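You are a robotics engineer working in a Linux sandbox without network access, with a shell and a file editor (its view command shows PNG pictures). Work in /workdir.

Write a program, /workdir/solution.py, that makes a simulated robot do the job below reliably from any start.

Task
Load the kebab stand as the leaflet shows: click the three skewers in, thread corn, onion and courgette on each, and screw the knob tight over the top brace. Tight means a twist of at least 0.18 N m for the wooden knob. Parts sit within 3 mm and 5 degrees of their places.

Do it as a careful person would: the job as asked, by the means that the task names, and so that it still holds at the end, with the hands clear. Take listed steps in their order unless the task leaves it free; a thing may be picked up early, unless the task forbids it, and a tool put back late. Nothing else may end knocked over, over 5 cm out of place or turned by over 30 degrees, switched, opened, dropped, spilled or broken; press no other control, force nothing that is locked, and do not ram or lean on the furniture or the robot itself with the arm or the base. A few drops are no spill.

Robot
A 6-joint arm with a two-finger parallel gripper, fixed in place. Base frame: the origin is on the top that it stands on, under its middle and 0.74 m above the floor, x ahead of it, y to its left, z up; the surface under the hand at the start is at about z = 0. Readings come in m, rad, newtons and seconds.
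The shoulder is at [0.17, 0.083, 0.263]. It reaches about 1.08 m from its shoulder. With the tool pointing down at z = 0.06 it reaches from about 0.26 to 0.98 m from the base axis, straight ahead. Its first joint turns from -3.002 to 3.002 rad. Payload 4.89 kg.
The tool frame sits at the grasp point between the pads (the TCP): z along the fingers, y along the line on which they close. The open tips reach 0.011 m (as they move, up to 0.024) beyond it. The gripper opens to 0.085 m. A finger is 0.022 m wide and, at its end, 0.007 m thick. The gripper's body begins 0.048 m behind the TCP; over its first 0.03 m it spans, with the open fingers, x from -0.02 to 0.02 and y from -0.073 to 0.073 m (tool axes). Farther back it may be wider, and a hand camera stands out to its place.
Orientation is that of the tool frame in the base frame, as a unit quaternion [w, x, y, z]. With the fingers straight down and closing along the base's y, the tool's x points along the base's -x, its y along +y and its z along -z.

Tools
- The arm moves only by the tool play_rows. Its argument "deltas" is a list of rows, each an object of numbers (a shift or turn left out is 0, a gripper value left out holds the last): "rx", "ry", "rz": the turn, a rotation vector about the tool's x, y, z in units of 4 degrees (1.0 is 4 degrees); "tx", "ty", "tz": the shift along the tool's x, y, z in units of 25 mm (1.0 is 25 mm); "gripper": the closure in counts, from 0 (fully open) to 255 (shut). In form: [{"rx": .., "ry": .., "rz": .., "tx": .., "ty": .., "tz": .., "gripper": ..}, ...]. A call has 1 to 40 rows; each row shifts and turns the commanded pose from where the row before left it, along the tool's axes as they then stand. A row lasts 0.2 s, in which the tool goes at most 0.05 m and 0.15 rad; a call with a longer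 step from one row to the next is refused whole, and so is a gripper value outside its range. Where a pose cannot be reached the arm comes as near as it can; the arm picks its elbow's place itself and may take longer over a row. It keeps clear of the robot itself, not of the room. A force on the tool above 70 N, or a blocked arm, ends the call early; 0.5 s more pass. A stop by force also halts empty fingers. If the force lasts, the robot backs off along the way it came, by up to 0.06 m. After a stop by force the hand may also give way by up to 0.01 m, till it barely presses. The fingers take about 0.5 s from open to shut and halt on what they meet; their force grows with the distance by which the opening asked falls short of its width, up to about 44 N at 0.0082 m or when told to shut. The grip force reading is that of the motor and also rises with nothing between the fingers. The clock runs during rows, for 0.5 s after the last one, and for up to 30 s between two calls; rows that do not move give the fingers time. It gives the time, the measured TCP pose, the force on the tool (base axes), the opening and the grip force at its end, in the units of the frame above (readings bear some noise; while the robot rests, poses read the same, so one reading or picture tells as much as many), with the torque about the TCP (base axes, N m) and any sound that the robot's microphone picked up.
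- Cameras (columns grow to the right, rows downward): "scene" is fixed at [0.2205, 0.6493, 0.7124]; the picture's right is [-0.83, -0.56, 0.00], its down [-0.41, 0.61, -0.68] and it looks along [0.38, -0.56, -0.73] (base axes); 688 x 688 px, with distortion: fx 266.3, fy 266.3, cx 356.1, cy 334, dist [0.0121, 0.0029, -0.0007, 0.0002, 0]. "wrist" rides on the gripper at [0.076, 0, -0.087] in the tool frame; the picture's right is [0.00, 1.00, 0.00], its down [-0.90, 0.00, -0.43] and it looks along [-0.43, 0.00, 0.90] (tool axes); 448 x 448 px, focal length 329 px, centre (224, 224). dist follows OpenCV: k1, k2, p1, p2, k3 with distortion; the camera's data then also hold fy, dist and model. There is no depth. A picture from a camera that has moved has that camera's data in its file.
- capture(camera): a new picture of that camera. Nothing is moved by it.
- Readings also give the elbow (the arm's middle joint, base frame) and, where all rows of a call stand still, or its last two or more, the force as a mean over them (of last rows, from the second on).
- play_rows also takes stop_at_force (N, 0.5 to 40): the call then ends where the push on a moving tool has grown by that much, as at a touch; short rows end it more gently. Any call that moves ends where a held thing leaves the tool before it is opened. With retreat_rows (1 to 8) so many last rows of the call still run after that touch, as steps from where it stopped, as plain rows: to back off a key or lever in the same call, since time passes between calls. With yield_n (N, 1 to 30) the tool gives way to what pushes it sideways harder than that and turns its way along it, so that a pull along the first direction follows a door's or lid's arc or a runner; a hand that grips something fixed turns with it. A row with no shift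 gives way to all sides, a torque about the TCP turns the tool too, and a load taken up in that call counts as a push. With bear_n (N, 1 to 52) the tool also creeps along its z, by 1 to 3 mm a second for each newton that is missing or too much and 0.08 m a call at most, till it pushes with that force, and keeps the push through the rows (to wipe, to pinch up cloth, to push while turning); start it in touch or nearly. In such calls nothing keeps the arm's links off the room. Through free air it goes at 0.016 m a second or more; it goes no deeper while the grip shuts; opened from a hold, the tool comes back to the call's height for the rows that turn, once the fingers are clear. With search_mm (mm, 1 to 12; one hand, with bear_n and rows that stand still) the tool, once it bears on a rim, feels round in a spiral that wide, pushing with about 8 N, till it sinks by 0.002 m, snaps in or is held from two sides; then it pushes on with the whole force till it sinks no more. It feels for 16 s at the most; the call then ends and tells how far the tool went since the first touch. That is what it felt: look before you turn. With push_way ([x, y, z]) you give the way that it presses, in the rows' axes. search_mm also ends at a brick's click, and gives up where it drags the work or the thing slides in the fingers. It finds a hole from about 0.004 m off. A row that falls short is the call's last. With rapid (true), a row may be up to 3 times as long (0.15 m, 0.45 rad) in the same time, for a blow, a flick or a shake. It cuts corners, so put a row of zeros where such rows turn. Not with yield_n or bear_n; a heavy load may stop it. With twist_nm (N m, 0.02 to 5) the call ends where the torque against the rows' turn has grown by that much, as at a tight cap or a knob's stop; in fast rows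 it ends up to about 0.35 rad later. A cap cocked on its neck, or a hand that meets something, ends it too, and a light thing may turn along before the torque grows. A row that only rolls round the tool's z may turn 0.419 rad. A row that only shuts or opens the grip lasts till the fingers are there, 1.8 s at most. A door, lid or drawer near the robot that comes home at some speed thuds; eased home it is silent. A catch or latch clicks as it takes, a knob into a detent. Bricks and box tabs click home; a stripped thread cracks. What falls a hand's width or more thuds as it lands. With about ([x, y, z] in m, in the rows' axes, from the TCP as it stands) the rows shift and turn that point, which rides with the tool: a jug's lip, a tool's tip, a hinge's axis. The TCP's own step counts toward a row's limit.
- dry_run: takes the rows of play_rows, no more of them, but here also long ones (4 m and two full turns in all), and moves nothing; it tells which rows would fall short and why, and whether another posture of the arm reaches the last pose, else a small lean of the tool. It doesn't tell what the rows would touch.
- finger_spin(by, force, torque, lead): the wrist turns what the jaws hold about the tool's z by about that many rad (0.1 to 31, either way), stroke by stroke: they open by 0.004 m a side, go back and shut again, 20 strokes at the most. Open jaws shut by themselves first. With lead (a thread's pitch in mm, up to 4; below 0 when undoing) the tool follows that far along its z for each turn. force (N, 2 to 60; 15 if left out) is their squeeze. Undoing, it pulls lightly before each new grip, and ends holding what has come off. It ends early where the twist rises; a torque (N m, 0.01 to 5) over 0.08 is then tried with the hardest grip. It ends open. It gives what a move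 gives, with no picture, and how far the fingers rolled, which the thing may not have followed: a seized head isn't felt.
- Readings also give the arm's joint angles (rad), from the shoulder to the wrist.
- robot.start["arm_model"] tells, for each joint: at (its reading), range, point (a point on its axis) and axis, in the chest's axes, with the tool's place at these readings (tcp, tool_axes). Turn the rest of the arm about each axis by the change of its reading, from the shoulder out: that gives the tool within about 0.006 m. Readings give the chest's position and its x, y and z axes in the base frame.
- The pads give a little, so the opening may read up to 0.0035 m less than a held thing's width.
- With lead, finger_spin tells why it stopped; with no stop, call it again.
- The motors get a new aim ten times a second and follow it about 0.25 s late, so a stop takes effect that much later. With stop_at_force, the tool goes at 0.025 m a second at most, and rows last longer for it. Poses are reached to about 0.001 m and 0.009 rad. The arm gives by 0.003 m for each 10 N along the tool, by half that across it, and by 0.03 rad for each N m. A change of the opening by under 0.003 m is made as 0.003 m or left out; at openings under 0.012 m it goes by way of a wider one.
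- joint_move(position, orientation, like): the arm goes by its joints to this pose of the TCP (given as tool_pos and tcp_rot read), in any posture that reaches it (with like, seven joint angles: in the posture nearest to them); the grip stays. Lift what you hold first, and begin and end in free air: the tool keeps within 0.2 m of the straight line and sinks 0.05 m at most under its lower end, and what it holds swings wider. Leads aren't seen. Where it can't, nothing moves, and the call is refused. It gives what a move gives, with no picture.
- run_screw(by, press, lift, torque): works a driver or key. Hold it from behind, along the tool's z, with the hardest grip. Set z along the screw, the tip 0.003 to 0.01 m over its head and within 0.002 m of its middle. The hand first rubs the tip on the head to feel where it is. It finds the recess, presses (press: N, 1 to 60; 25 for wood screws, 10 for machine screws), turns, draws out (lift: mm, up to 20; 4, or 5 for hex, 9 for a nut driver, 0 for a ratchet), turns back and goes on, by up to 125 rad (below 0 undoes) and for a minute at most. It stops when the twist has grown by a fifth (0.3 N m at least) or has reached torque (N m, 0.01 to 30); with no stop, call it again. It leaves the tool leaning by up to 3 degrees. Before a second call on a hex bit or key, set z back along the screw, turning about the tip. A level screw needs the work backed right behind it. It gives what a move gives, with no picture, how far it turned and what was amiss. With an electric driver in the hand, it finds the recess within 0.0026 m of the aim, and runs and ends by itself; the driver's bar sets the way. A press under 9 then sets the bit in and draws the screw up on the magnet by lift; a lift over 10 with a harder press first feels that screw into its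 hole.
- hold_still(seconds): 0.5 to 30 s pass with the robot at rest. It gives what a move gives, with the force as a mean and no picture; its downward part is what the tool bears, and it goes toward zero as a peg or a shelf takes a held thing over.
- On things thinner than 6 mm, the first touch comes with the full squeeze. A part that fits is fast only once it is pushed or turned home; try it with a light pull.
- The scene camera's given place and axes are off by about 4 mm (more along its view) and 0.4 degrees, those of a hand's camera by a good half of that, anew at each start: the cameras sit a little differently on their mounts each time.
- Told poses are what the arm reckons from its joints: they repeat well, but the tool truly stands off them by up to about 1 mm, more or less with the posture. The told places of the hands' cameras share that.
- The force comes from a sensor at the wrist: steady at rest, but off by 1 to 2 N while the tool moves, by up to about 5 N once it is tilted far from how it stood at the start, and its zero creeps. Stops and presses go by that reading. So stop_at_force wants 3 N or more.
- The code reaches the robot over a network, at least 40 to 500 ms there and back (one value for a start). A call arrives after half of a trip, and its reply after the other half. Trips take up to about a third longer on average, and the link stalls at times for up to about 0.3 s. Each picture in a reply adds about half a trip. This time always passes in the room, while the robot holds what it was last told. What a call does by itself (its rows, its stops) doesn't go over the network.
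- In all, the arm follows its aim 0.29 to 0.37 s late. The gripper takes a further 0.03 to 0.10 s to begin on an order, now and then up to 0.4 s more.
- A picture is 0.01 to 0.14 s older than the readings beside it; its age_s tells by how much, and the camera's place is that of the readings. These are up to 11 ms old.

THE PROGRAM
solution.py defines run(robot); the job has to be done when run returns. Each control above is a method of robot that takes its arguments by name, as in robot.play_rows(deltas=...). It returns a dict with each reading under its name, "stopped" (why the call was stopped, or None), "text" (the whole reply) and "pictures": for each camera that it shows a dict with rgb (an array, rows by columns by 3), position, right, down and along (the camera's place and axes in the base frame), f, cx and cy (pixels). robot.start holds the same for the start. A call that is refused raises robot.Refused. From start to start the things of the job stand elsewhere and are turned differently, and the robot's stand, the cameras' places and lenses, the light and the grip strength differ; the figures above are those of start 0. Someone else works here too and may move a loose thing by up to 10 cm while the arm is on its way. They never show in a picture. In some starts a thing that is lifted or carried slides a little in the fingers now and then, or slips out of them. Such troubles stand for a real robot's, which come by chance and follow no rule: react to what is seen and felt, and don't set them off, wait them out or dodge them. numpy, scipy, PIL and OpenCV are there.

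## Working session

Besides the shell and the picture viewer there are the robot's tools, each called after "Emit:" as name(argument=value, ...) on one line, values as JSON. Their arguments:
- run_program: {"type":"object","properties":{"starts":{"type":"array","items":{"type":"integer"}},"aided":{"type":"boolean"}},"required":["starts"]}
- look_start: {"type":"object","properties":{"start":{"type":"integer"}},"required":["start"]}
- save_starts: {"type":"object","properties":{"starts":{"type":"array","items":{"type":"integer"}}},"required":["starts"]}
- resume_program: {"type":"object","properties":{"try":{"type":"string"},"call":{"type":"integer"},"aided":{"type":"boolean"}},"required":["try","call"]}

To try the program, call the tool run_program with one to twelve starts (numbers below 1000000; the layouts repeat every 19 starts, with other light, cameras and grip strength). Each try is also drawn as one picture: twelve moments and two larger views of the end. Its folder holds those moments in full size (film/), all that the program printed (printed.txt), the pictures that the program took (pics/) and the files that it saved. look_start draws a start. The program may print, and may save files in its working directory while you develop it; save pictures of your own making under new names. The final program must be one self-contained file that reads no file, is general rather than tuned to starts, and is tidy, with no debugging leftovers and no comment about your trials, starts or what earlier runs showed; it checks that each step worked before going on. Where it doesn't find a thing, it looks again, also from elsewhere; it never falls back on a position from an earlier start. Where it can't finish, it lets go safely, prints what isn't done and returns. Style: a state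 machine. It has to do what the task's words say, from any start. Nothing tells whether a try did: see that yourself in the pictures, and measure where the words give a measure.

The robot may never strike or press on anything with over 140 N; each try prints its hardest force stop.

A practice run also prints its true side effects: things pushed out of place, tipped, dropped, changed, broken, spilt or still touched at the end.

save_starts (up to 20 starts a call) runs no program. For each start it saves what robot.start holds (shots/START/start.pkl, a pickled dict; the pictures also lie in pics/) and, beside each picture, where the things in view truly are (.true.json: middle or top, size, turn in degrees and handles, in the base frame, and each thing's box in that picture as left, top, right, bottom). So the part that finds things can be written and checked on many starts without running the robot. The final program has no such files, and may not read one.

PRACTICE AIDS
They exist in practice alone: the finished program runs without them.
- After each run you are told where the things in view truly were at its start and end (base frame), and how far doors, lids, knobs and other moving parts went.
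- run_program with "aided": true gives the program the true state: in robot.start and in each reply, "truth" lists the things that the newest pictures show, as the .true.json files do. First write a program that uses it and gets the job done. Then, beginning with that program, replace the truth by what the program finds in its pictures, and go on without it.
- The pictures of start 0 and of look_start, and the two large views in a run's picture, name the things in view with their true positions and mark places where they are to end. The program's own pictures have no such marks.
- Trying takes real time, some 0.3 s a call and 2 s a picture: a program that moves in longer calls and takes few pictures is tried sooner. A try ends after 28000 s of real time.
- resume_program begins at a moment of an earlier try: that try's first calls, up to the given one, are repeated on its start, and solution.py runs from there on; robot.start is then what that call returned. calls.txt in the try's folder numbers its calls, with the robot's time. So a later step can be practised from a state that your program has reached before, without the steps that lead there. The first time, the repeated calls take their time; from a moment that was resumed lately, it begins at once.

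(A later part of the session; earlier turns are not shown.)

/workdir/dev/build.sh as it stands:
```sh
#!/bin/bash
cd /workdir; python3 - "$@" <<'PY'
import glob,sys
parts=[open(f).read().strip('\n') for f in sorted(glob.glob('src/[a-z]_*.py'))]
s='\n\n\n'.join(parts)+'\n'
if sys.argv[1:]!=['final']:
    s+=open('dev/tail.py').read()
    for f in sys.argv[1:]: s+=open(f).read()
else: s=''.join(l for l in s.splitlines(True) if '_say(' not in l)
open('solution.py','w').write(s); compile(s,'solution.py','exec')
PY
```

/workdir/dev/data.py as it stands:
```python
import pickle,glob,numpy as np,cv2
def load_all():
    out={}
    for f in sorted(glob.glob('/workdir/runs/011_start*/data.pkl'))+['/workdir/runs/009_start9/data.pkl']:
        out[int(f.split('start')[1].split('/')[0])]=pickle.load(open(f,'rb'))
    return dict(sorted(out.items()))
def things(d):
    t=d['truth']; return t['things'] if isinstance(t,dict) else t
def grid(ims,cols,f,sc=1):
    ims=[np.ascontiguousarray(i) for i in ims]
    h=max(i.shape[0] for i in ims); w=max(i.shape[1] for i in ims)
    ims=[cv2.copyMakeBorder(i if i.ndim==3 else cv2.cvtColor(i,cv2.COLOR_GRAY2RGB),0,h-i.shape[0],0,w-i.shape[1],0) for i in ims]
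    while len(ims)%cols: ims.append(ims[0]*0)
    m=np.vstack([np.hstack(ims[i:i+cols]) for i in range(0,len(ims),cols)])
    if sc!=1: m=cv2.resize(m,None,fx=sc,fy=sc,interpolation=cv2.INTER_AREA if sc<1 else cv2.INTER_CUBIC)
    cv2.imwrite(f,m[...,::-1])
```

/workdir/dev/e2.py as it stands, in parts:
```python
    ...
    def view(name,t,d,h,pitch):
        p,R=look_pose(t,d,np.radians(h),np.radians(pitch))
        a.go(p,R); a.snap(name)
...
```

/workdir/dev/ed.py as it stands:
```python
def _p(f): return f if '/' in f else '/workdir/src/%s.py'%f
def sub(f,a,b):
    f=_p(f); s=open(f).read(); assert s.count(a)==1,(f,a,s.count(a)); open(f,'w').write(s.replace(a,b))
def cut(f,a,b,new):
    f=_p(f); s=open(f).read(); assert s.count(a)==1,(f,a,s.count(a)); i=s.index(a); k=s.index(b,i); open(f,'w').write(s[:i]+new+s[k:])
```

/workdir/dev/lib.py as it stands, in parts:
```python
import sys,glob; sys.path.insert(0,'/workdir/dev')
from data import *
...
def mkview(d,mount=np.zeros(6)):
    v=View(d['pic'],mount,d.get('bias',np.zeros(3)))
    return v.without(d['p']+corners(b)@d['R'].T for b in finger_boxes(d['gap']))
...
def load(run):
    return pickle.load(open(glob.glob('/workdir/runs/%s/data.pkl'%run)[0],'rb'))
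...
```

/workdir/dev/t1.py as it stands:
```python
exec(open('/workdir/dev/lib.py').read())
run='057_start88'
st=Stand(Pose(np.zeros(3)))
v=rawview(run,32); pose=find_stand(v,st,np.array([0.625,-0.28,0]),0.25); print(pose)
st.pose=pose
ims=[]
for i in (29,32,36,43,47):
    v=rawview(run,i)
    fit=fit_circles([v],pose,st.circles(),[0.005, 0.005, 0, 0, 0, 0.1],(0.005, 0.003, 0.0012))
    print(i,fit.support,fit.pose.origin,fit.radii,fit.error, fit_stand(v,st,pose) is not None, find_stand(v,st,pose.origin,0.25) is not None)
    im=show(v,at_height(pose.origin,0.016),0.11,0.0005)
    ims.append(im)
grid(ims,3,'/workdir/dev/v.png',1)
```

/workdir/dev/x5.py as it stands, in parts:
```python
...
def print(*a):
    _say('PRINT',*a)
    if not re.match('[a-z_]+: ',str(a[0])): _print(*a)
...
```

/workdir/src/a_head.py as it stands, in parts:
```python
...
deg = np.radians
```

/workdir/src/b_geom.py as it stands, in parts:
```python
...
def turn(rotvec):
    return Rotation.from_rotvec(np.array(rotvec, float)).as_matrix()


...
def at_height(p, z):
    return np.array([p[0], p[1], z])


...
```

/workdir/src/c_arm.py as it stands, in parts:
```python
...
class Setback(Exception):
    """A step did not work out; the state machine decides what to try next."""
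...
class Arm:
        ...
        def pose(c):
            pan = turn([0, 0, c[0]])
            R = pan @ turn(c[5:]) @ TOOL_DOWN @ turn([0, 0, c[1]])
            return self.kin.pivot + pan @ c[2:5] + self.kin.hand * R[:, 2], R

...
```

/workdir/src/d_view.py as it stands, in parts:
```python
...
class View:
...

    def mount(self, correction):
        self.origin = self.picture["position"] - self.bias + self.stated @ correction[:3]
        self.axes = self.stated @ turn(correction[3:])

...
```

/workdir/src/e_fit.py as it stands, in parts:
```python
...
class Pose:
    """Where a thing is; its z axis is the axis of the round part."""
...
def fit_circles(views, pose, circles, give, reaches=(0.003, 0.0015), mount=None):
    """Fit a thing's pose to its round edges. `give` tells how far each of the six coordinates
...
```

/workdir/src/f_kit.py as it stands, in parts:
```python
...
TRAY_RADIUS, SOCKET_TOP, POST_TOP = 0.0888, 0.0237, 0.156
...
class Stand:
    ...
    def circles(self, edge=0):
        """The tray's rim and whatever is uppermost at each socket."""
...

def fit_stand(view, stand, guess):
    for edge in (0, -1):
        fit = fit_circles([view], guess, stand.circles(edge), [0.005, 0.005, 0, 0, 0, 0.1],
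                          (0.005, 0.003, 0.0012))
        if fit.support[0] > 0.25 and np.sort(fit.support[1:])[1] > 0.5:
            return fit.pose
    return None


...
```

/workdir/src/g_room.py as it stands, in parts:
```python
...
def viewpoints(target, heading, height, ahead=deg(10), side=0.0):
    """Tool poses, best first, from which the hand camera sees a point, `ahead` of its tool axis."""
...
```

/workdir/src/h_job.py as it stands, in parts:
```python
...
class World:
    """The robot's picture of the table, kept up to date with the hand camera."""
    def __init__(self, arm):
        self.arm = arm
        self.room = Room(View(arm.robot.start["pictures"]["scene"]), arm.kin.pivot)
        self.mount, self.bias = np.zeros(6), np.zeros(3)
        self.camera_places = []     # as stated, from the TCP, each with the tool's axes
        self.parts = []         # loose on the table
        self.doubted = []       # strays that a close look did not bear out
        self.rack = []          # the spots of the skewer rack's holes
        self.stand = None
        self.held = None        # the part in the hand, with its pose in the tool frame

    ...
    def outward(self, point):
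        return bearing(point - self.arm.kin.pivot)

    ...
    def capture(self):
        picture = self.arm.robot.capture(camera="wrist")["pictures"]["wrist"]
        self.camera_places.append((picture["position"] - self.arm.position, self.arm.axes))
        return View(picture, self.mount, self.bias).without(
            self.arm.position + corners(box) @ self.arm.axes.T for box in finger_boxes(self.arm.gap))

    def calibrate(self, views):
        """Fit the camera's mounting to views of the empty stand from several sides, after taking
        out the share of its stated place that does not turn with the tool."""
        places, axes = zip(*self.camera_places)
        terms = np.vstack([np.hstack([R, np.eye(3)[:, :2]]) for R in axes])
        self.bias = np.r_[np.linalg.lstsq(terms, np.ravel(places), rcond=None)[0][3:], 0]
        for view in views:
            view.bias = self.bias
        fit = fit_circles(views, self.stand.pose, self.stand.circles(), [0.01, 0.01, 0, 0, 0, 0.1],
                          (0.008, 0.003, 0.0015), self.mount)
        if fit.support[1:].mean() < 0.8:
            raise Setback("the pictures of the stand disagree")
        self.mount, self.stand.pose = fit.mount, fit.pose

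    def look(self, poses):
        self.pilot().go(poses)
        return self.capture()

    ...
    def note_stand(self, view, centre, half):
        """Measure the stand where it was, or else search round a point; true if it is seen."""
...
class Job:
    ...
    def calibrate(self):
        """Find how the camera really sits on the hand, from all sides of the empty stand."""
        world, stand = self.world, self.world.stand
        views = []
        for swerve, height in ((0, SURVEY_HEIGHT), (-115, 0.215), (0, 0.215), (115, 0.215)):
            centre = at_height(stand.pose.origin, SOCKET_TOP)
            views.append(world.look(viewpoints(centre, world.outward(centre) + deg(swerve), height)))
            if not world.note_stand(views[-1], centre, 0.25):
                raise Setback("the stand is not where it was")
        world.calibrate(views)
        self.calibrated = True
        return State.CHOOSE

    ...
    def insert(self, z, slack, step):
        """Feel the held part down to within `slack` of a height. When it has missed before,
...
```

```bash
cd /workdir && cat > /tmp/e.py <<'EOF'
import sys; sys.path.insert(0,'/workdir/dev')
from ed import *
sub('f_kit','''def fit_stand(view, stand, guess):
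    for edge in (0, -1):
        fit = fit_circles([view], guess, stand.circles(edge), [0.005, 0.005, 0, 0, 0, 0.1],
                          (0.005, 0.003, 0.0012))
        if fit.support[0] > 0.25 and np.sort(fit.support[1:])[1] > 0.5:
            return fit.pose
''','''def fit_stand(view, stand, guess):
    """The stand's pose or None. Until the camera is calibrated, it may seem nearer or farther."""
    for edge in (0, -1):
        fit = fit_circles([view], guess, stand.circles(edge),
                          [0.005, 0.005, 0 if view.calibrated else 0.005, 0, 0, 0.1], (0.005, 0.003, 0.0012))
        if fit.support[0] > 0.25 and np.sort(fit.support[1:])[1] > 0.5:
            return Pose(at_height(fit.pose.origin, 0), fit.pose.axes)
''')
sub('d_view','''    def mount(self, correction):
''','''    def mount(self, correction):
        self.calibrated = correction.any()
''')
EOF
python3 /tmp/e.py; python3 dev/t1.py
cat > dev/t3.py <<'EOF'
exec(open('/workdir/dev/lib.py').read())
runs=sorted(r.split('/')[-2] for p in ('044','045') for r in glob.glob('/workdir/runs/%s_*/data.pkl'%p))[int(sys.argv[1])::2]
rng=np.random.default_rng(int(sys.argv[1]))
for run in runs:
    L=load(run)['log']; C=[i for i,d in enumerate(L) if d['tag']=='calibrate'][-4:]; m0=L[C[-1]+1]['mount']; b0=L[C[-1]+1]['bias']; s0=L[C[-1]+1]['stand'][0]
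    for z in (-0.012,0.012,-0.008):
        m=np.r_[rng.normal(0,0.0025,2),z,rng.normal(0,0.005,2),0]
        w=World.__new__(World); w.mount=np.zeros(6); w.bias=np.zeros(3); w.stand=None; w.camera_places=[]
        class R_: exempt=lambda *a:0
        w.room=R_(); views=[]; ok=[]
        for d in L[:C[-1]+1]: w.camera_places.append((d['pic']['position']-d['p'],d['R']))
        for i in C:
            d=dict(L[i]); P=dict(d['pic']); A=np.array([P[k] for k in('right','down','along')]).T
            At=A@turn(m0[3:]); ot=P['position']+A@m0[:3]; A2=At@turn(m[3:]).T
            P.update(position=ot-A2@m[:3],right=A2[:,0],down=A2[:,1],along=A2[:,2]); d['pic']=P; d['bias']=np.zeros(3)
            views.append(mkview(d)); ok.append(int(w.note_stand(views[-1],at_height(s0,SOCKET_TOP),0.25)))
        try: w.calibrate(views); r=(1e3*(w.mount-m)).round(1),(1e3*(w.stand.pose.origin-s0)).round(1)
        except Exception as e: r=e
        print(run,(1e3*m).round(0),ok,r,flush=True)
EOF
export OMP_NUM_THREADS=1 OPENBLAS_NUM_THREADS=1; (python3 dev/t3.py 0 > /tmp/a0 2>&1 & python3 dev/t3.py 1 > /tmp/a1 2>&1; wait); cat /tmp/a0 /tmp/a1 | sed 's/array//g; s/  */ /g' | cut -c1-150
```

```text
Pose(origin=array([ 0.6288, -0.2809,  0.    ]), axes=array([[ 0.8668,  0.4986,  0.    ],
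       [-0.4986,  0.8668,  0.    ],
       [ 0.    ,  0.    ,  1.    ]]))
29 [0.4688 0.5781 0.6094 0.8125] [ 0.6247 -0.2778  0.    ] [0.0878 0.0113 0.0113 0.0112] 0.0004202262611441444 True True
32 [0.9688 0.7188 0.4219 0.5781] [ 0.6272 -0.28    0.    ] [0.0874 0.0102 0.0105 0.0109] 0.0004753984118835667 True True
36 [0.0781 0.3594 0.5312 0.5625] [ 0.6257 -0.2802  0.    ] [0.0872 0.0101 0.0108 0.0095] 0.000784238444552777 True True
43 [1.     0.6719 0.6094 0.4531] [ 0.6271 -0.2806  0.    ] [0.0873 0.0101 0.01   0.0101] 0.0004546302487471087 True True
47 [0.0156 0.2656 0.3438 0.7812] [ 0.626  -0.2799  0.    ] [0.0879 0.0108 0.0111 0.01  ] 0.0008434004202733308 True True
044_start213 [ 0. -0. -12. 3. 1. 0.] [1, 1, 1, 1] (([-0. , -0.1, 0.4, 0.1, 0. , -0. ]), ([-0., 0., 0.]))
044_start213 [-1. 1. 12. 7. 5. 0.] [1, 1, 1, 1] (([ 0.2, -0.1, -0.5, -0.7, -0.8, 0.9]), ([ 0., -0., 0.]))
044_start213 [-2. -3. -8. -3. 0. 0.] [1, 1, 1, 1] (([ 0. , 0.2, 0.3, 0.7, -0.1, -0.2]), ([-0., 0., 0.]))
044_start236 [ -6. -1. -12. -6. -4. 0.] [1, 1, 1, 1] (([ 0.2, 0.1, 0.6, 0.9, -0.4, -1.3]), ([-0., -0., 0.]))
044_start236 [-1. -1. 12. 2. 5. 0.] [1, 1, 1, 1] (([ 0.3, 0.1, -0.4, -0.1, -1.4, 0.9]), ([-0., -0., 0.]))
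044_start236 [-0. 3. -8. -3. 2. 0.] [1, 1, 1, 1] (([ 0.2, -0. , 0.4, 0.3, -0.8, 0.1]), ([-0., -0., 0.]))
044_start256 [ 2. 0. -12. -4. -5. 0.] [1, 1, 1, 1] (([-0.3, 0. , 0.6, 0.6, 1.3, -0.8]), ([-0., 0., 0.]))
044_start256 [-1. 1. 12. -5. -1. 0.] [1, 1, 1, 1] the pictures of the stand disagree
044_start256 [-0. 1. -8. 1. 2. 0.] [1, 1, 1, 1] (([-0.1, -0.1, 0.4, -0.1, -0. , 0.7]), ([-0., 0., 0.]))
044_start271 [ -2. -0. -12. 4. 7. 0.] [1, 1, 1, 1] (([ 0.3, -0.3, 0.7, -0.2, -1.6, 1.4]), ([-0., -0., 0.]))
044_start271 [-3. 4. 12. 7. 4. 0.] [1, 1, 1, 1] the pictures of the stand disagree
044_start271 [ 1. -1. -8. 7. 10. 0.] [1, 1, 1, 1] the pictures of the stand disagree
044_start295 [ 5. 3. -12. 2. -6. 0.] [1, 1, 1, 1] (([-0.3, -0.2, 0.4, -0.2, 1.3, -1.1]), ([0., 0., 0.]))
044_start295 [-0. 2. 12. -6. 2. 0.] [1, 1, 1, 1] the pictures of the stand disagree
044_start295 [ 1. 2. -8. -6. -3. 0.] [1, 1, 1, 1] (([-0. , 0.2, 0.3, 0.8, 0.3, -0.5]), ([-0., 0., 0.]))
045_start206 [ -1. -3. -12. 9. -2. 0.] [1, 1, 1, 1] the pictures of the stand disagree
045_start206 [ 1. -1. 12. 8. 7. 0.] [1, 1, 1, 1] (([ 0.1, -0.1, -0.6, -0.7, -0.8, 1.4]), ([ 0., -0., 0.]))
045_start206 [ 2. -6. -8. 0. 3. 0.] [1, 1, 1, 1] the pictures of the stand disagree
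045_start258 [ 3. -2. -12. 9. -7. 0.] [1, 1, 1, 1] the pictures of the stand disagree
045_start258 [-2. 2. 12. 0. 10. 0.] [1, 1, 1, 1] (([ 0.3, 0.1, -0.4, 0.1, -1.5, 2.3]), ([-0., -0., 0.]))
045_start258 [ 0. -2. -8. -2. -5. 0.] [1, 1, 1, 1] (([-0.2, 0.1, 0.3, 0.6, 1.1, -1.4]), ([0., 0., 0.]))
045_start271 [ -3. 2. -12. 3. 6. 0.] [1, 1, 1, 1] (([ 0.3, -0.2, 0.7, -0.1, -1.5, 1.4]), ([-0., -0., 0.]))
045_start271 [-2. 4. 12. -1. 8. 0.] [1, 1, 1, 1] the pictures of the stand disagree
045_start271 [-1. -2. -8. 1. 5. 0.] [1, 1, 1, 1] (([ 0.2, -0. , 0.5, 0.3, -1.1, 1.2]), ([-0., -0., 0.]))
045_start282 [ 0. -1. -12. -7. -7. 0.] [1, 1, 1, 1] (([-0.1, 0.1, 0.5, 0.6, 0.9, -1.7]), ([-0., 0., 0.]))
045_start282 [ 1. 2. 12. -1. -5. 0.] [1, 1, 1, 1] the pictures of the stand disagree
045_start282 [ 2. -3. -8. -4. 3. 0.] [1, 1, 1, 1] (([ 0.1, 0. , 0.3, 0.4, -0.7, 0.9]), ([-0., -0., 0.]))
045_start304 [ -6. 1. -12. -3. 1. 0.] [1, 1, 1, 1] (([ 0.2, 0. , 0.5, 0.5, -0.5, -0.1]), ([-0., -0., 0.]))
045_start304 [-0. 1. 12. 3. -4. 0.] [1, 1, 1, 1] (([-0.1, -0. , -0.4, -0.4, 0.5, -0.9]), ([0., 0., 0.]))
045_start304 [ 4. 2. -8. 4. 6. 0.] [1, 1, 1, 1] (([ 0. , -0.2, 0.3, -0.2, -0.6, 1.4]), ([ 0., -0., 0.]))
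044_start228 [ 1. 2. -12. 2. -7. 0.] [1, 1, 1, 1] (([-0.3, -0.2, 0.5, -0.2, 1.3, -1.4]), ([0., 0., 0.]))
044_start228 [ 2. 1. 12. -3. 3. 0.] [1, 1, 1, 1] (([-0.1, 0.1, -0.4, -0.1, -0. , 0.8]), ([ 0., -0., 0.]))
044_start228 [ 1. 1. -8. 0. 3. 0.] [1, 1, 1, 1] (([-0. , -0.1, 0.3, -0. , -0.1, 0.8]), ([-0., 0., 0.]))
044_start250 [ -2. -0. -12. -2. 3. 0.] [1, 1, 1, 1] (([ 0.1, -0.1, 0.4, 0.1, -0.5, 0.6]), ([-0., -0., 0.]))
044_start250 [ 0. -1. 12. -4. -1. 0.] [1, 1, 1, 1] (([-0.1, 0.2, -0.7, -0.1, 0.3, -0.3]), ([ 0., -0., 0.]))
044_start250 [ 0. -1. -8. 6. 5. 0.] [1, 1, 1, 1] the pictures of the stand disagree
044_start268 [ -7. -5. -12. -1. -2. 0.] [1, 1, 1, 1] the pictures of the stand disagree
044_start268 [ 1. 1. 12. 11. -6. 0.] [1, 1, 1, 1] (([-0.1, -0.1, -0.8, -1.1, 0.9, -1.5]), ([ 0., -0., 0.]))
044_start268 [-1. 5. -8. 3. 3. 0.] [1, 1, 1, 1] (([ 0.3, -0.2, 0.3, -0.5, -1. , 0.2]), ([ 0., -0., 0.]))
044_start290 [ -1. -4. -12. 1. 1. 0.] [1, 1, 1, 1] the pictures of the stand disagree
044_start290 [-3. -2. 12. -0. -5. 0.] [1, 1, 1, 1] (([-0.2, 0.2, -0.6, 0. , 1. , -1.4]), ([ 0., -0., 0.]))
044_start290 [-0. 0. -8. 0. -3. 0.] [1, 1, 1, 1] (([-0.2, -0. , 0.3, 0.2, 0.9, -0.7]), ([0., 0., 0.]))
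044_start58 [ 1. 2. -12. 2. -4. 0.] [1, 1, 1, 1] (([-0.3, -0.3, 0.6, -0.3, 1.5, -1.3]), ([-0., 0., 0.]))
044_start58 [ 2. -1. 12. 4. -5. 0.] [1, 1, 1, 1] (([-0.5, -0.1, -0.6, -0.8, 2.1, -1.5]), ([0., 0., 0.]))
044_start58 [ 2. -0. -8. -6. -2. 0.] [1, 1, 1, 1] (([-0.2, 0.1, 0.5, 0.6, 1. , -0.8]), ([-0., 0., 0.]))
045_start214 [ 0. 1. -12. -5. -6. 0.] [1, 1, 1, 1] (([-0.2, -0. , 0.6, 0.5, 0.8, -1.1]), ([0., 0., 0.]))
045_start214 [ 0. -1. 12. 1. 4. 0.] [1, 1, 1, 1] (([ 0.1, 0. , -0.4, -0.3, -0.6, 1.3]), ([-0., -0., 0.]))
045_start214 [-4. 1. -8. 6. -1. 0.] [1, 1, 1, 1] (([ 0.1, -0.3, 0.4, -0.5, -0.2, -0.1]), ([ 0., -0., 0.]))
045_start261 [ -2. 2. -12. 1. 4. 0.] [1, 1, 1, 1] (([ 0.2, -0.1, 0.4, -0.1, -0.8, 0.5]), ([ 0., -0., 0.]))
045_start261 [-1. -4. 12. -1. -2. 0.] [1, 1, 1, 1] (([-0.1, 0.2, -0.4, 0.2, 0.4, -0.8]), ([0., 0., 0.]))
045_start261 [ 2. 0. -8. -8. -6. 0.] [1, 1, 1, 1] (([-0.2, 0.2, 0.3, 1. , 1.1, -1.4]), ([-0., -0., 0.]))
045_start272 [ 2. 2. -12. -3. -0. 0.] [1, 1, 1, 1] (([-0.1, 0.1, 0.6, 0.7, 0.3, -0. ]), ([-0., -0., 0.]))
045_start272 [ 1. 1. 12. 4. 1. 0.] [1, 1, 1, 1] (([-0. , -0. , -0.4, -0.4, 0.1, 0. ]), ([0., 0., 0.]))
045_start272 [ -0. -1. -8. 5. -11. 0.] [1, 1, 1, 1] the pictures of the stand disagree
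045_start303 [ -0. 0. -12. -7. 2. 0.] [1, 1, 1, 1] (([ 0.1, 0.1, 0.5, 0.7, -0.2, -0.1]), ([-0., 0., 0.]))
045_start303 [-2. 2. 12. -1. 3. 0.] [1, 1, 1, 1] (([ 0.2, -0. , -0.6, -0.5, -0.7, 0.6]), ([ 0., -0., 0.]))
045_start303 [ 3. 1. -8. -4. -8. 0.] [1, 1, 1, 1] (([-0.3, 0. , 0.4, 0.4, 1.6, -1.9]), ([-0., 0., 0.]))
045_start316 [ 4. -0. -12. -3. 1. 0.] [1, 1, 1, 1] (([-0.3, -0.1, 0.4, -0.1, 0.8, 0.5]), ([0., 0., 0.]))
045_start316 [-0. 2. 12. 0. 0. 0.] [1, 1, 1, 1] (([-0.3, -0.2, -0.7, -1.1, 0.8, 0.4]), ([0., 0., 0.]))
045_start316 [-2. 1. -8. -5. 3. 0.] [1, 1, 1, 1] (([ 0. , -0.1, 0.3, -0. , -0.3, 1. ]), ([-0., -0., 0.]))
```

```bash
cd /workdir && cat > /tmp/e.py <<'EOF'
import sys; sys.path.insert(0,'/workdir/dev')
from ed import *
sub('f_kit','''            return Pose(at_height(fit.pose.origin, 0), fit.pose.axes)
''','''            return fit.pose
''')
cut('h_job','    def calibrate(self, views):','        if fit.support[1:].mean() < 0.8','''    def calibrate(self, views, seeming):
        """Fit the camera's mounting to views of the empty stand from several sides, starting from
        where it seems to be in each. The share of the camera's stated place that does not turn
        with the tool is taken out first."""
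        def split(axes, vectors):
            terms = np.vstack([np.hstack([R, np.eye(3)[:, :2]]) for R in axes])
            return np.r_[np.linalg.lstsq(terms, np.ravel(vectors), rcond=None)[0], 0].reshape(2, 3)

        _, self.bias = split(*zip(*self.camera_places))
        for view in views:
            view.bias = self.bias
        shift, origin = split([-view.stated for view in views], np.array(seeming) - self.bias)
        fit = fit_circles(views, Pose(origin, self.stand.pose.axes), self.stand.circles(),
                          [0.01, 0.01, 0, 0, 0, 0.1], (0.005, 0.003, 0.0015), np.r_[shift, 0, 0, 0])
''')
sub('h_job','''        self.camera_places.append((picture["position"] - self.arm.position, self.arm.axes))''','''        self.camera_places.append((self.arm.axes, picture["position"] - self.arm.position))''')
sub('h_job','''        self.camera_places = []     # as stated, from the TCP, each with the tool's axes''','''        self.camera_places = []     # (the tool's axes, the camera's stated place from the TCP)''')
sub('h_job','''        views = []
        for swerve, height''','''        views, seeming = [], []
        for swerve, height''')
sub('h_job','''                raise Setback("the stand is not where it was")
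        world.calibrate(views)''','''                raise Setback("the stand is not where it was")
            seeming.append(stand.pose.origin)
        world.calibrate(views, seeming)''')
sub('/workdir/dev/t3.py',"(d['pic']['position']-d['p'],d['R'])","(d['R'],d['pic']['position']-d['p'])")
sub('/workdir/dev/t3.py',"views=[]; ok=[]","views=[]; ok=[]; se=[]")
sub('/workdir/dev/t3.py',"SOCKET_TOP),0.25)))","SOCKET_TOP),0.25))); se.append(w.stand.pose.origin)")
sub('/workdir/dev/t3.py',"w.calibrate(views)","w.calibrate(views,se)")
EOF
python3 /tmp/e.py
export OMP_NUM_THREADS=1 OPENBLAS_NUM_THREADS=1; (python3 dev/t3.py 0 > /tmp/a0 2>&1 & python3 dev/t3.py 1 > /tmp/a1 2>&1; wait); cat /tmp/a0 /tmp/a1 | grep -c disagree;  cat /tmp/a0 /tmp/a1 | sed 's/array//g; s/  */ /g' | cut -c1-150 | head -20; grep -n "self.stand.pose\|stand.pose" src/h_job.py | head -40
```

```text
0
044_start213 [ 0. -0. -12. 3. 1. 0.] [1, 1, 1, 1] (([-0. , -0.1, 0.4, 0.1, 0. , -0. ]), ([-0., 0., 0.]))
044_start213 [-1. 1. 12. 7. 5. 0.] [1, 1, 1, 1] (([ 0.2, -0.1, -0.5, -0.7, -0.8, 0.9]), ([ 0., -0., 0.]))
044_start213 [-2. -3. -8. -3. 0. 0.] [1, 1, 1, 1] (([ 0. , 0.2, 0.3, 0.7, -0.1, -0.2]), ([-0., 0., 0.]))
044_start236 [ -6. -1. -12. -6. -4. 0.] [1, 1, 1, 1] (([ 0.2, 0.1, 0.6, 0.9, -0.4, -1.3]), ([-0., -0., 0.]))
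044_start236 [-1. -1. 12. 2. 5. 0.] [1, 1, 1, 1] (([ 0.3, 0.1, -0.4, -0.1, -1.3, 0.9]), ([-0., -0., 0.]))
044_start236 [-0. 3. -8. -3. 2. 0.] [1, 1, 1, 1] (([ 0.2, -0. , 0.4, 0.3, -0.8, 0.1]), ([-0., -0., 0.]))
044_start256 [ 2. 0. -12. -4. -5. 0.] [1, 1, 1, 1] (([-0.3, 0. , 0.6, 0.6, 1.3, -0.8]), ([-0., 0., 0.]))
044_start256 [-1. 1. 12. -5. -1. 0.] [1, 1, 1, 1] (([-0.1, 0.2, -0.6, 0.1, 0.4, -0.1]), ([0., 0., 0.]))
044_start256 [-0. 1. -8. 1. 2. 0.] [1, 1, 1, 1] (([-0. , -0.1, 0.4, -0.1, -0. , 0.7]), ([-0., 0., 0.]))
044_start271 [ -2. -0. -12. 4. 7. 0.] [1, 1, 1, 1] (([ 0.3, -0.3, 0.7, -0.2, -1.6, 1.4]), ([-0., -0., 0.]))
044_start271 [-3. 4. 12. 7. 4. 0.] [1, 1, 1, 1] (([ 0.3, -0.4, -0.3, -1.3, -0.9, 0.3]), ([ 0., -0., 0.]))
044_start271 [ 1. -1. -8. 7. 10. 0.] [1, 1, 1, 1] (([ 0.3, -0.4, 0.5, -0.5, -1.7, 2. ]), ([-0., -0., 0.]))
044_start295 [ 5. 3. -12. 2. -6. 0.] [1, 1, 1, 1] (([-0.3, -0.2, 0.4, -0.2, 1.3, -1.1]), ([0., 0., 0.]))
044_start295 [-0. 2. 12. -6. 2. 0.] [1, 1, 1, 1] (([ 0.1, 0.3, -0.5, 0.4, -0.6, 0.6]), ([-0., -0., 0.]))
044_start295 [ 1. 2. -8. -6. -3. 0.] [1, 1, 1, 1] (([-0. , 0.2, 0.3, 0.8, 0.3, -0.5]), ([-0., 0., 0.]))
045_start206 [ -1. -3. -12. 9. -2. 0.] [1, 1, 1, 1] (([-0.1, -0.1, 0.3, -0.1, 0.5, -0.9]), ([0., 0., 0.]))
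045_start206 [ 1. -1. 12. 8. 7. 0.] [1, 1, 1, 1] (([ 0.1, -0.1, -0.6, -0.7, -0.8, 1.4]), ([ 0., -0., 0.]))
045_start206 [ 2. -6. -8. 0. 3. 0.] [1, 1, 1, 1] (([ 0. , 0.2, 0.2, 0.8, -0.3, 0.4]), ([-0., 0., 0.]))
045_start258 [ 3. -2. -12. 9. -7. 0.] [1, 1, 1, 1] (([-0.3, -0.2, 0.5, -0.3, 1.5, -1.6]), ([0., 0., 0.]))
045_start258 [-2. 2. 12. 0. 10. 0.] [1, 1, 1, 1] (([ 0.3, 0.1, -0.4, 0. , -1.5, 2.2]), ([-0., -0., 0.]))
60:        fit = fit_circles(views, Pose(origin, self.stand.pose.axes), self.stand.circles(),
64:        self.mount, self.stand.pose = fit.mount, fit.pose
112:        pose = ((self.stand and fit_stand(view, stand, stand.pose))
115:            self.stand, stand.pose = stand, pose
131:                unseen &= flat_distance(room.ground, self.stand.pose.origin) < 0.7
166:            before = at_height(self.stand.pose.origin, 0.05)
169:                    and flat_distance(self.stand.pose.origin, before) < 0.03):
175:        fit = fit_circles([self.past_load(self.capture())], self.stand.pose, self.stand.circles(),
177:        _say("confirm", fit.support.round(2), (fit.pose.origin - self.stand.pose.origin).round(4))
178:        if fit.support[0] < 0.4 or norm(fit.pose.origin - self.stand.pose.origin) > 0.005:
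266:            centre = at_height(stand.pose.origin, SOCKET_TOP)
270:            seeming.append(stand.pose.origin)
534:        inward = bearing(stand.pose.origin - seat.origin)
588:        inward = bearing(stand.pose.origin - pose.origin)
715:            view = world.watch_stand(world.outward(stand.pose.origin) + np.sin(self.effort))
```

```bash
cd /workdir && cat > /tmp/e.py <<'EOF'
import sys; sys.path.insert(0,'/workdir/dev')
from ed import *
sub('h_job','''            views.append(world.look(viewpoints(centre, world.outward(centre) + deg(swerve), height)))
''','''            heading = world.outward(centre) + deg(swerve) + 0.4 * np.sin(self.effort)
            views.append(world.look(viewpoints(centre, heading, height)))
''')
EOF
python3 /tmp/e.py; dev/build.sh; python3 dev/smoke.py
```

```text
smoke ok
```

Emit:
run_program(starts=[85,88], aided=true)

```text
start 85: the program ran to its end; ended at 945 s after 565 calls; force stops 0; side effects: none; picture: runs/058_start85/film.png
truly, at the start (base frame, m): kebab stand middle [0.581, -0.279, 0.078], turned 177.0 degrees; corn wheel middle [0.343, -0.275, 0.023], turned 149.0 degrees; corn wheel middle [0.32, -0.026, 0.015], turned -129.0 degrees; corn wheel middle [0.563, -0.083, 0.015], turned -53.0 degrees; onion slice middle [0.237, -0.2, 0.018], turned 62.0 degrees; onion slice middle [0.525, -0.42, 0.012], turned -25.0 degrees; onion slice middle [0.434, -0.087, 0.012], turned 64.0 degrees; courgette slice middle [0.226, -0.32, 0.018], turned 123.0 degrees; courgette slice middle [0.447, -0.272, 0.022], turned -116.0 degrees; courgette slice middle [0.403, -0.387, 0.022], turned -138.0 degrees; top brace middle [0.788, -0.166, 0.009], turned 39.0 degrees; steel skewer middle [0.76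, -0.299, 0.078], turned 176.0 degrees; steel skewer middle [0.756, -0.354, 0.078], turned 176.0 degrees; steel skewer middle [0.752, -0.409, 0.078], turned 176.0 degrees; wooden knob middle [0.67, -0.089, 0.016], turned 89.0 degrees
truly, at the end (base frame, m): kebab stand middle [0.581, -0.279, 0.078], turned 177.0 degrees; corn wheel middle [0.583, -0.227, 0.049], turned 93.0 degrees; corn wheel middle [0.534, -0.303, 0.049], turned -87.0 degrees; corn wheel middle [0.625, -0.307, 0.049], turned 124.0 degrees; onion slice middle [0.584, -0.226, 0.076], turned 141.0 degrees; onion slice middle [0.534, -0.304, 0.076], turned 119.0 degrees; onion slice middle [0.625, -0.308, 0.076], turned -130.0 degrees; courgette slice middle [0.534, -0.304, 0.102], turned -158.0 degrees; courgette slice middle [0.584, -0.226, 0.102], turned -165.0 degrees; courgette slice middle [0.626, -0.308, 0.102], turned 70.0 degrees; top brace middle [0.592, -0.286, 0.138], turned 56.0 degrees; steel skewer middle [0.534, -0.303, 0.08], turned -137.0 degrees; steel skewer middle [0.583, -0.226, 0.08], turned 132.0 degrees; steel skewer middle [0.625, -0.308, 0.08], turned 23.0 degrees; wooden knob middle [0.581, -0.279, 0.163], turned -175.0 degrees; leaflet middle [0.555, -0.564, 0.133], turned -180.0 degrees
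examine: a close look did not show the corn wheel
approach: the corn wheel does not keep still
grasp: the fingers closed to 0.0231 m on the top brace
locate: the top brace is not where it was
The stand is loaded; the knob was tightened to 0.39 N m.
loads 14

start 88: the program ran to its end; ended at 1565 s after 752 calls; force stops 0; side effects: none; picture: runs/058_start88/film.png
truly, at the start (base frame, m): kebab stand middle [0.625, -0.28, 0.078], turned -180.0 degrees; corn wheel middle [0.478, -0.204, 0.023], turned 180.0 degrees; corn wheel middle [0.281, -0.269, 0.02], turned -147.0 degrees; corn wheel middle [0.274, -0.191, 0.019], turned -128.0 degrees; onion slice middle [0.388, -0.185, 0.02], turned -90.0 degrees; onion slice middle [0.573, -0.09, 0.012], turned 91.0 degrees; onion slice middle [0.471, -0.103, 0.012], turned -134.0 degrees; courgette slice middle [0.409, -0.264, 0.022], turned -26.0 degrees; courgette slice middle [0.317, -0.458, 0.014], turned 57.0 degrees; courgette slice middle [0.213, -0.381, 0.014], turned -168.0 degrees; top brace middle [0.852, -0.18, 0.009], turned -125.0 degrees; steel skewer middle [0.766, -0.314, 0.078], turned -157.0 degrees; steel skewer middle [0.787, -0.365, 0.078], turned -157.0 degrees; steel skewer middle [0.809, -0.415, 0.078], turned -157.0 degrees; vegetable board middle [0.403, -0.28, 0.004], turned 180.0 degrees; skewer block middle [0.787, -0.365, 0.012], turned -157.0 degrees
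truly, at the end (base frame, m): kebab stand middle [0.625, -0.279, 0.078], turned 180.0 degrees; corn wheel middle [0.671, -0.306, 0.049], turned 16.0 degrees; corn wheel middle [0.579, -0.306, 0.049], turned -99.0 degrees; corn wheel middle [0.624, -0.226, 0.049], turned 125.0 degrees; onion slice middle [0.625, -0.226, 0.076], turned -151.0 degrees; onion slice middle [0.671, -0.306, 0.076], turned -95.0 degrees; onion slice middle [0.579, -0.306, 0.076], turned -92.0 degrees; courgette slice middle [0.579, -0.306, 0.102], turned 75.0 degrees; courgette slice middle [0.671, -0.306, 0.102], turned -82.0 degrees; courgette slice middle [0.625, -0.226, 0.102], turned 173.0 degrees; top brace middle [0.625, -0.266, 0.138], turned 179.0 degrees; steel skewer middle [0.625, -0.226, 0.08], turned 133.0 degrees; steel skewer middle [0.671, -0.306, 0.08], turned 29.0 degrees; steel skewer middle [0.579, -0.306, 0.08], turned -54.0 degrees; wooden knob middle [0.625, -0.279, 0.163], turned -105.0 degrees; skewer block middle [0.787, -0.365, 0.012], turned -157.0 degrees
approach: the place is out of reach
approach: the place is out of reach
approach: the place is out of reach
approach: the place is out of reach
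approach: the place is out of reach
approach: the place is out of reach
approach: the place is out of reach
approach: the place is out of reach
approach: the place is out of reach
approach: the place is out of reach
approach: the place is out of reach
approach: the place is out of reach
approach: the place is out of reach
grasp: the fingers met something on the way to the knob
The stand is loaded; the knob was tightened to 0.36 N m.
loads 14
```

```bash
cd /workdir && grep -n "^[A-Z]\|SETBACK" runs/058_start88/log.txt | awk -F: '$1>0' | tail -95 | cut -c1-110 | head -80; tail -1 runs/058_start88/log.txt
```

```text
504:RECOVER cpu=68 ('knob', [0.8675, -0.5591, 0.031], np.float64(0.0))
507:LOOK_ROUND cpu=68 ('knob', [0.8675, -0.5591, 0.031], np.float64(0.0))
516:CHOOSE cpu=69 ('knob', [0.8675, -0.5591, 0.031], np.float64(0.0))
517:LOCATE cpu=73 ('knob', [0.8675, -0.5591, 0.031], np.float64(0.0))
521:APPROACH cpu=79 ('knob', [0.8677, -0.5585, 0.031], np.float64(0.0))
523:  SETBACK the place is out of reach
524:RECOVER cpu=92 ('knob', [0.8677, -0.5585, 0.031], np.float64(0.0))
528:LOOK_ROUND cpu=92 ('knob', [0.8677, -0.5585, 0.031], np.float64(0.0))
537:CHOOSE cpu=93 ('knob', [0.8677, -0.5585, 0.031], np.float64(0.0))
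538:LOCATE cpu=98 ('knob', [0.8677, -0.5585, 0.031], np.float64(0.0))
541:APPROACH cpu=102 ('knob', [0.8674, -0.5587, 0.031], np.float64(0.0))
543:  SETBACK the place is out of reach
544:RECOVER cpu=116 ('knob', [0.8674, -0.5587, 0.031], np.float64(0.0))
548:LOOK_ROUND cpu=116 ('knob', [0.8674, -0.5587, 0.031], np.float64(0.0))
561:CHOOSE cpu=117 ('knob', [0.8674, -0.5587, 0.031], np.float64(0.0))
562:LOCATE cpu=122 ('knob', [0.8674, -0.5587, 0.031], np.float64(0.0))
565:APPROACH cpu=127 ('knob', [0.8678, -0.5586, 0.031], np.float64(0.0))
567:  SETBACK the place is out of reach
568:RECOVER cpu=140 ('knob', [0.8678, -0.5586, 0.031], np.float64(0.0))
572:LOOK_ROUND cpu=140 ('knob', [0.8678, -0.5586, 0.031], np.float64(0.0))
581:CHOOSE cpu=140 ('knob', [0.8678, -0.5586, 0.031], np.float64(0.0))
582:LOCATE cpu=145 ('knob', [0.8678, -0.5586, 0.031], np.float64(0.0))
586:APPROACH cpu=150 ('knob', [0.8675, -0.5586, 0.031], np.float64(0.0))
588:  SETBACK the place is out of reach
589:RECOVER cpu=163 ('knob', [0.8675, -0.5586, 0.031], np.float64(0.0))
594:LOOK_ROUND cpu=163 ('knob', [0.8675, -0.5586, 0.031], np.float64(0.0))
605:CHOOSE cpu=164 ('knob', [0.8675, -0.5586, 0.031], np.float64(0.0))
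606:LOCATE cpu=169 ('knob', [0.8675, -0.5586, 0.031], np.float64(0.0))
609:APPROACH cpu=173 ('knob', [0.8675, -0.5586, 0.031], np.float64(0.0))
611:  SETBACK the place is out of reach
612:RECOVER cpu=186 ('knob', [0.8675, -0.5586, 0.031], np.float64(0.0))
616:LOOK_ROUND cpu=186 ('knob', [0.8675, -0.5586, 0.031], np.float64(0.0))
627:CHOOSE cpu=187 ('knob', [0.8675, -0.5586, 0.031], np.float64(0.0))
628:LOCATE cpu=191 ('knob', [0.8675, -0.5586, 0.031], np.float64(0.0))
631:APPROACH cpu=196 ('knob', [0.8675, -0.5589, 0.031], np.float64(0.0))
633:  SETBACK the place is out of reach
634:RECOVER cpu=208 ('knob', [0.8675, -0.5589, 0.031], np.float64(0.0))
638:LOOK_ROUND cpu=208 ('knob', [0.8675, -0.5589, 0.031], np.float64(0.0))
647:CHOOSE cpu=209 ('knob', [0.8675, -0.5589, 0.031], np.float64(0.0))
648:LOCATE cpu=214 ('knob', [0.8675, -0.5589, 0.031], np.float64(0.0))
651:APPROACH cpu=219 ('knob', [0.8677, -0.5587, 0.031], np.float64(0.0))
653:  SETBACK the place is out of reach
654:RECOVER cpu=232 ('knob', [0.8677, -0.5587, 0.031], np.float64(0.0))
658:LOOK_ROUND cpu=232 ('knob', [0.8677, -0.5587, 0.031], np.float64(0.0))
668:CHOOSE cpu=233 ('knob', [0.8677, -0.5587, 0.031], np.float64(0.0))
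669:LOCATE cpu=238 ('knob', [0.8677, -0.5587, 0.031], np.float64(0.0))
672:APPROACH cpu=242 ('knob', [0.8674, -0.5588, 0.031], np.float64(0.0))
674:  SETBACK the place is out of reach
675:RECOVER cpu=255 ('knob', [0.8674, -0.5588, 0.031], np.float64(0.0))
679:LOOK_ROUND cpu=255 ('knob', [0.8674, -0.5588, 0.031], np.float64(0.0))
689:CHOOSE cpu=256 ('knob', [0.8674, -0.5588, 0.031], np.float64(0.0))
690:LOCATE cpu=261 ('knob', [0.8674, -0.5588, 0.031], np.float64(0.0))
693:APPROACH cpu=266 ('knob', [0.8676, -0.5584, 0.031], np.float64(0.0))
695:  SETBACK the place is out of reach
696:RECOVER cpu=278 ('knob', [0.8676, -0.5584, 0.031], np.float64(0.0))
700:LOOK_ROUND cpu=278 ('knob', [0.8676, -0.5584, 0.031], np.float64(0.0))
709:CHOOSE cpu=279 ('knob', [0.8676, -0.5584, 0.031], np.float64(0.0))
710:LOCATE cpu=283 ('knob', [0.8676, -0.5584, 0.031], np.float64(0.0))
713:APPROACH cpu=288 ('knob', [0.8674, -0.5585, 0.031], np.float64(0.0))
715:  SETBACK the place is out of reach
716:RECOVER cpu=301 ('knob', [0.8674, -0.5585, 0.031], np.float64(0.0))
720:LOOK_ROUND cpu=302 ('knob', [0.8674, -0.5585, 0.031], np.float64(0.0))
729:CHOOSE cpu=302 ('knob', [0.8674, -0.5585, 0.031], np.float64(0.0))
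730:LOCATE cpu=307 ('knob', [0.8674, -0.5585, 0.031], np.float64(0.0))
734:APPROACH cpu=312 ('knob', [0.8676, -0.5586, 0.031], np.float64(0.0))
736:  SETBACK the place is out of reach
737:RECOVER cpu=325 ('knob', [0.8676, -0.5586, 0.031], np.float64(0.0))
742:LOOK_ROUND cpu=325 ('knob', [0.8676, -0.5586, 0.031], np.float64(0.0))
755:CHOOSE cpu=326 ('knob', [0.8676, -0.5586, 0.031], np.float64(0.0))
756:LOCATE cpu=331 ('knob', [0.8676, -0.5586, 0.031], np.float64(0.0))
760:APPROACH cpu=337 ('knob', [0.8678, -0.5586, 0.031], np.float64(0.0))
762:  SETBACK the place is out of reach
763:RECOVER cpu=350 ('knob', [0.8678, -0.5586, 0.031], np.float64(0.0))
767:LOOK_ROUND cpu=351 ('knob', [0.8678, -0.5586, 0.031], np.float64(0.0))
778:CHOOSE cpu=351 ('knob', [0.8678, -0.5586, 0.031], np.float64(0.0))
779:LOCATE cpu=353 ('knob', [0.8678, -0.5586, 0.031], np.float64(0.0))
783:APPROACH cpu=356 ('knob', [0.8673, -0.5585, 0.031], np.float64(0.0))
789:GRASP cpu=357 ('knob', [0.8669, -0.5573, 0.031], np.float64(0.0))
792:  SETBACK the fingers met something on the way to the knob
793:RECOVER cpu=357 ('knob', [0.8669, -0.5573, 0.031], np.float64(0.0))
END cpu=361 mount [ 0.0007  0.0014 -0.0079  0.0008 -0.0014 -0.0008] [ 0.001  -0.0001  0.    ]
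```

```bash
cd /workdir && grep -n -B7 -A3 "SETBACK" runs/058_start85/log.txt | cut -c1-170
```

```text
216-  #177 pic 37 
217-outline corn wheel [ 0.3425 -0.2776  0.0271] [ 0.12 -0.59  0.8 ] [0.36 1.17 0.36 0.06]
218-  #179 play_ n=16  t=270 p=[0.3426, -0.2781, 0.1701] F=[0.5, 0.3, 0.2] T=[-0.03, 0.05, 0.02] gap=0.0621/0  
219-  #180 pic 38 
220-  #182 play_ n=30  t=278 p=[0.3454, -0.2725, 0.1694] F=[0.5, 0.3, 0.2] T=[-0.04, 0.05, 0.01] gap=0.0621/0  
221-      err [0.6, 0.1, -0.6]
222-  #183 pic 39 
223:  SETBACK a close look did not show the corn wheel
224-RECOVER cpu=23 ('corn wheel', [0.3453, -0.2758, 0.034], np.float64(1.1))
225-  #184 play_ n=1  t=280 p=[0.3454, -0.2724, 0.1694] F=[0.5, 0.2, 0.1] T=[-0.02, 0.06, 0.02] gap=0.0780/0  
226-  #185 play_ n=2  t=281 p=[0.345, -0.2721, 0.202] F=[0.6, -0.1, -0.1] T=[0.05, 0.07, 0.01] gap=0.0780/0  
--
294-  #244 pic 49 
295-  #246 play_ n=1  t=348 p=[0.3306, -0.0154, 0.0981] F=[0.0, 0.2, 0.0] T=[-0.04, -0.01, 0.03] gap=0.0624/0  
296-  #247 joint n=0  t=348 p=[0.3305, -0.0154, 0.0981] F=[0.1, 0.3, -0.1] T=[-0.05, 0.01, 0.03] gap=0.0624/0  
297-  #248 pic 50 
298-  #250 play_ n=3  t=352 p=[0.3259, -0.0267, 0.1003] F=[0.6, -0.1, -0.4] T=[0.03, 0.1, 0.02] gap=0.0624/0  
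299-  #251 joint n=0  t=352 p=[0.3258, -0.0267, 0.1003] F=[0.3, -0.2, -0.3] T=[0.03, 0.05, 0.02] gap=0.0624/0  
300-  #252 pic 51 
301:  SETBACK the corn wheel does not keep still
302-RECOVER cpu=29 ('corn wheel', [0.319, -0.026, 0.0311], np.float64(5.4))
303-  #253 play_ n=1  t=355 p=[0.3258, -0.0267, 0.1003] F=[0.6, 0.1, -0.3] T=[-0.01, 0.09, 0.03] gap=0.0784/0  
304-  #254 play_ n=6  t=357 p=[0.3253, -0.0271, 0.2013] F=[-0.1, 0.2, -0.6] T=[-0.02, -0.02, 0.01] gap=0.0784/0  
--
563-  #464 play_ n=5  t=662 p=[0.7787, -0.1537, 0.0955] F=[0.5, -0.5, -0.2] T=[0.06, 0.02, 0.05] gap=0.0503/0  
564-  #465 joint n=0  t=664 p=[0.7784, -0.1538, 0.0945] F=[0.3, -0.2, 0.3] T=[0.04, 0.03, 0.05] gap=0.0503/0  
565-  #466 pic 91 
566-GRASP cpu=61 ('top brace', [0.7788, -0.1541, 0.018], np.float64(0.0))
567-  #468 play_ n=1  t=666 p=[0.779, -0.1538, 0.0745] F=[-0.6, 0.1, 0.8] T=[-0.02, -0.1, 0.05] gap=0.0503/0  
568-  #469 play_ n=9 {'stop_at_force': 7} t=668 p=[0.7788, -0.1537, 0.03] F=[0.3, 0.5, 0.6] T=[-0.06, 0.02, 0.04] gap=0.0503/0  
569-  #470 play_ n=1  t=670 p=[0.7788, -0.1537, 0.03] F=[0.2, 0.3, 0.6] T=[-0.03, 0.01, 0.04] gap=0.0231/0  
570:  SETBACK the fingers closed to 0.0231 m on the top brace
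571-RECOVER cpu=61 ('top brace', [0.7788, -0.1541, 0.018], np.float64(0.0))
572-  #471 play_ n=1  t=671 p=[0.7788, -0.1536, 0.0299] F=[0.2, 0.4, 0.6] T=[-0.05, 0.0, 0.04] gap=0.0393/0  
573-  #472 play_ n=9  t=674 p=[0.7786, -0.1539, 0.2007] F=[0.1, 0.0, -0.4] T=[0.0, -0.02, 0.01] gap=0.0393/0  
574-  #473 joint n=0  t=674 p=[0.7786, -0.1539, 0.2008] F=[0.1, 0.0, -0.3] T=[0.0, -0.02, 0.01] gap=0.0393/0  
575-CHOOSE cpu=61 ('top brace', [0.7788, -0.1541, 0.018], np.float64(0.0))
576-LOCATE cpu=61 ('top brace', [0.7788, -0.1541, 0.018], np.float64(0.0))
577-  #475 play_ n=6  t=677 p=[0.8509, -0.1496, 0.1997] F=[-0.7, 0.3, -0.3] T=[-0.05, -0.13, 0.03] gap=0.0393/0  
578-  #476 pic 92 
579:  SETBACK the top brace is not where it was
580-RECOVER cpu=62 ('top brace', [0.7788, -0.1541, 0.018], np.float64(0.0))
581-  #477 play_ n=1  t=680 p=[0.8508, -0.1496, 0.1997] F=[-0.4, 0.0, -0.3] T=[0.0, -0.1, 0.03] gap=0.0553/0  
582-  #478 play_ n=1  t=681 p=[0.8509, -0.1496, 0.2007] F=[0.1, 0.6, 0.0] T=[-0.08, 0.0, 0.03] gap=0.0553/0  
```

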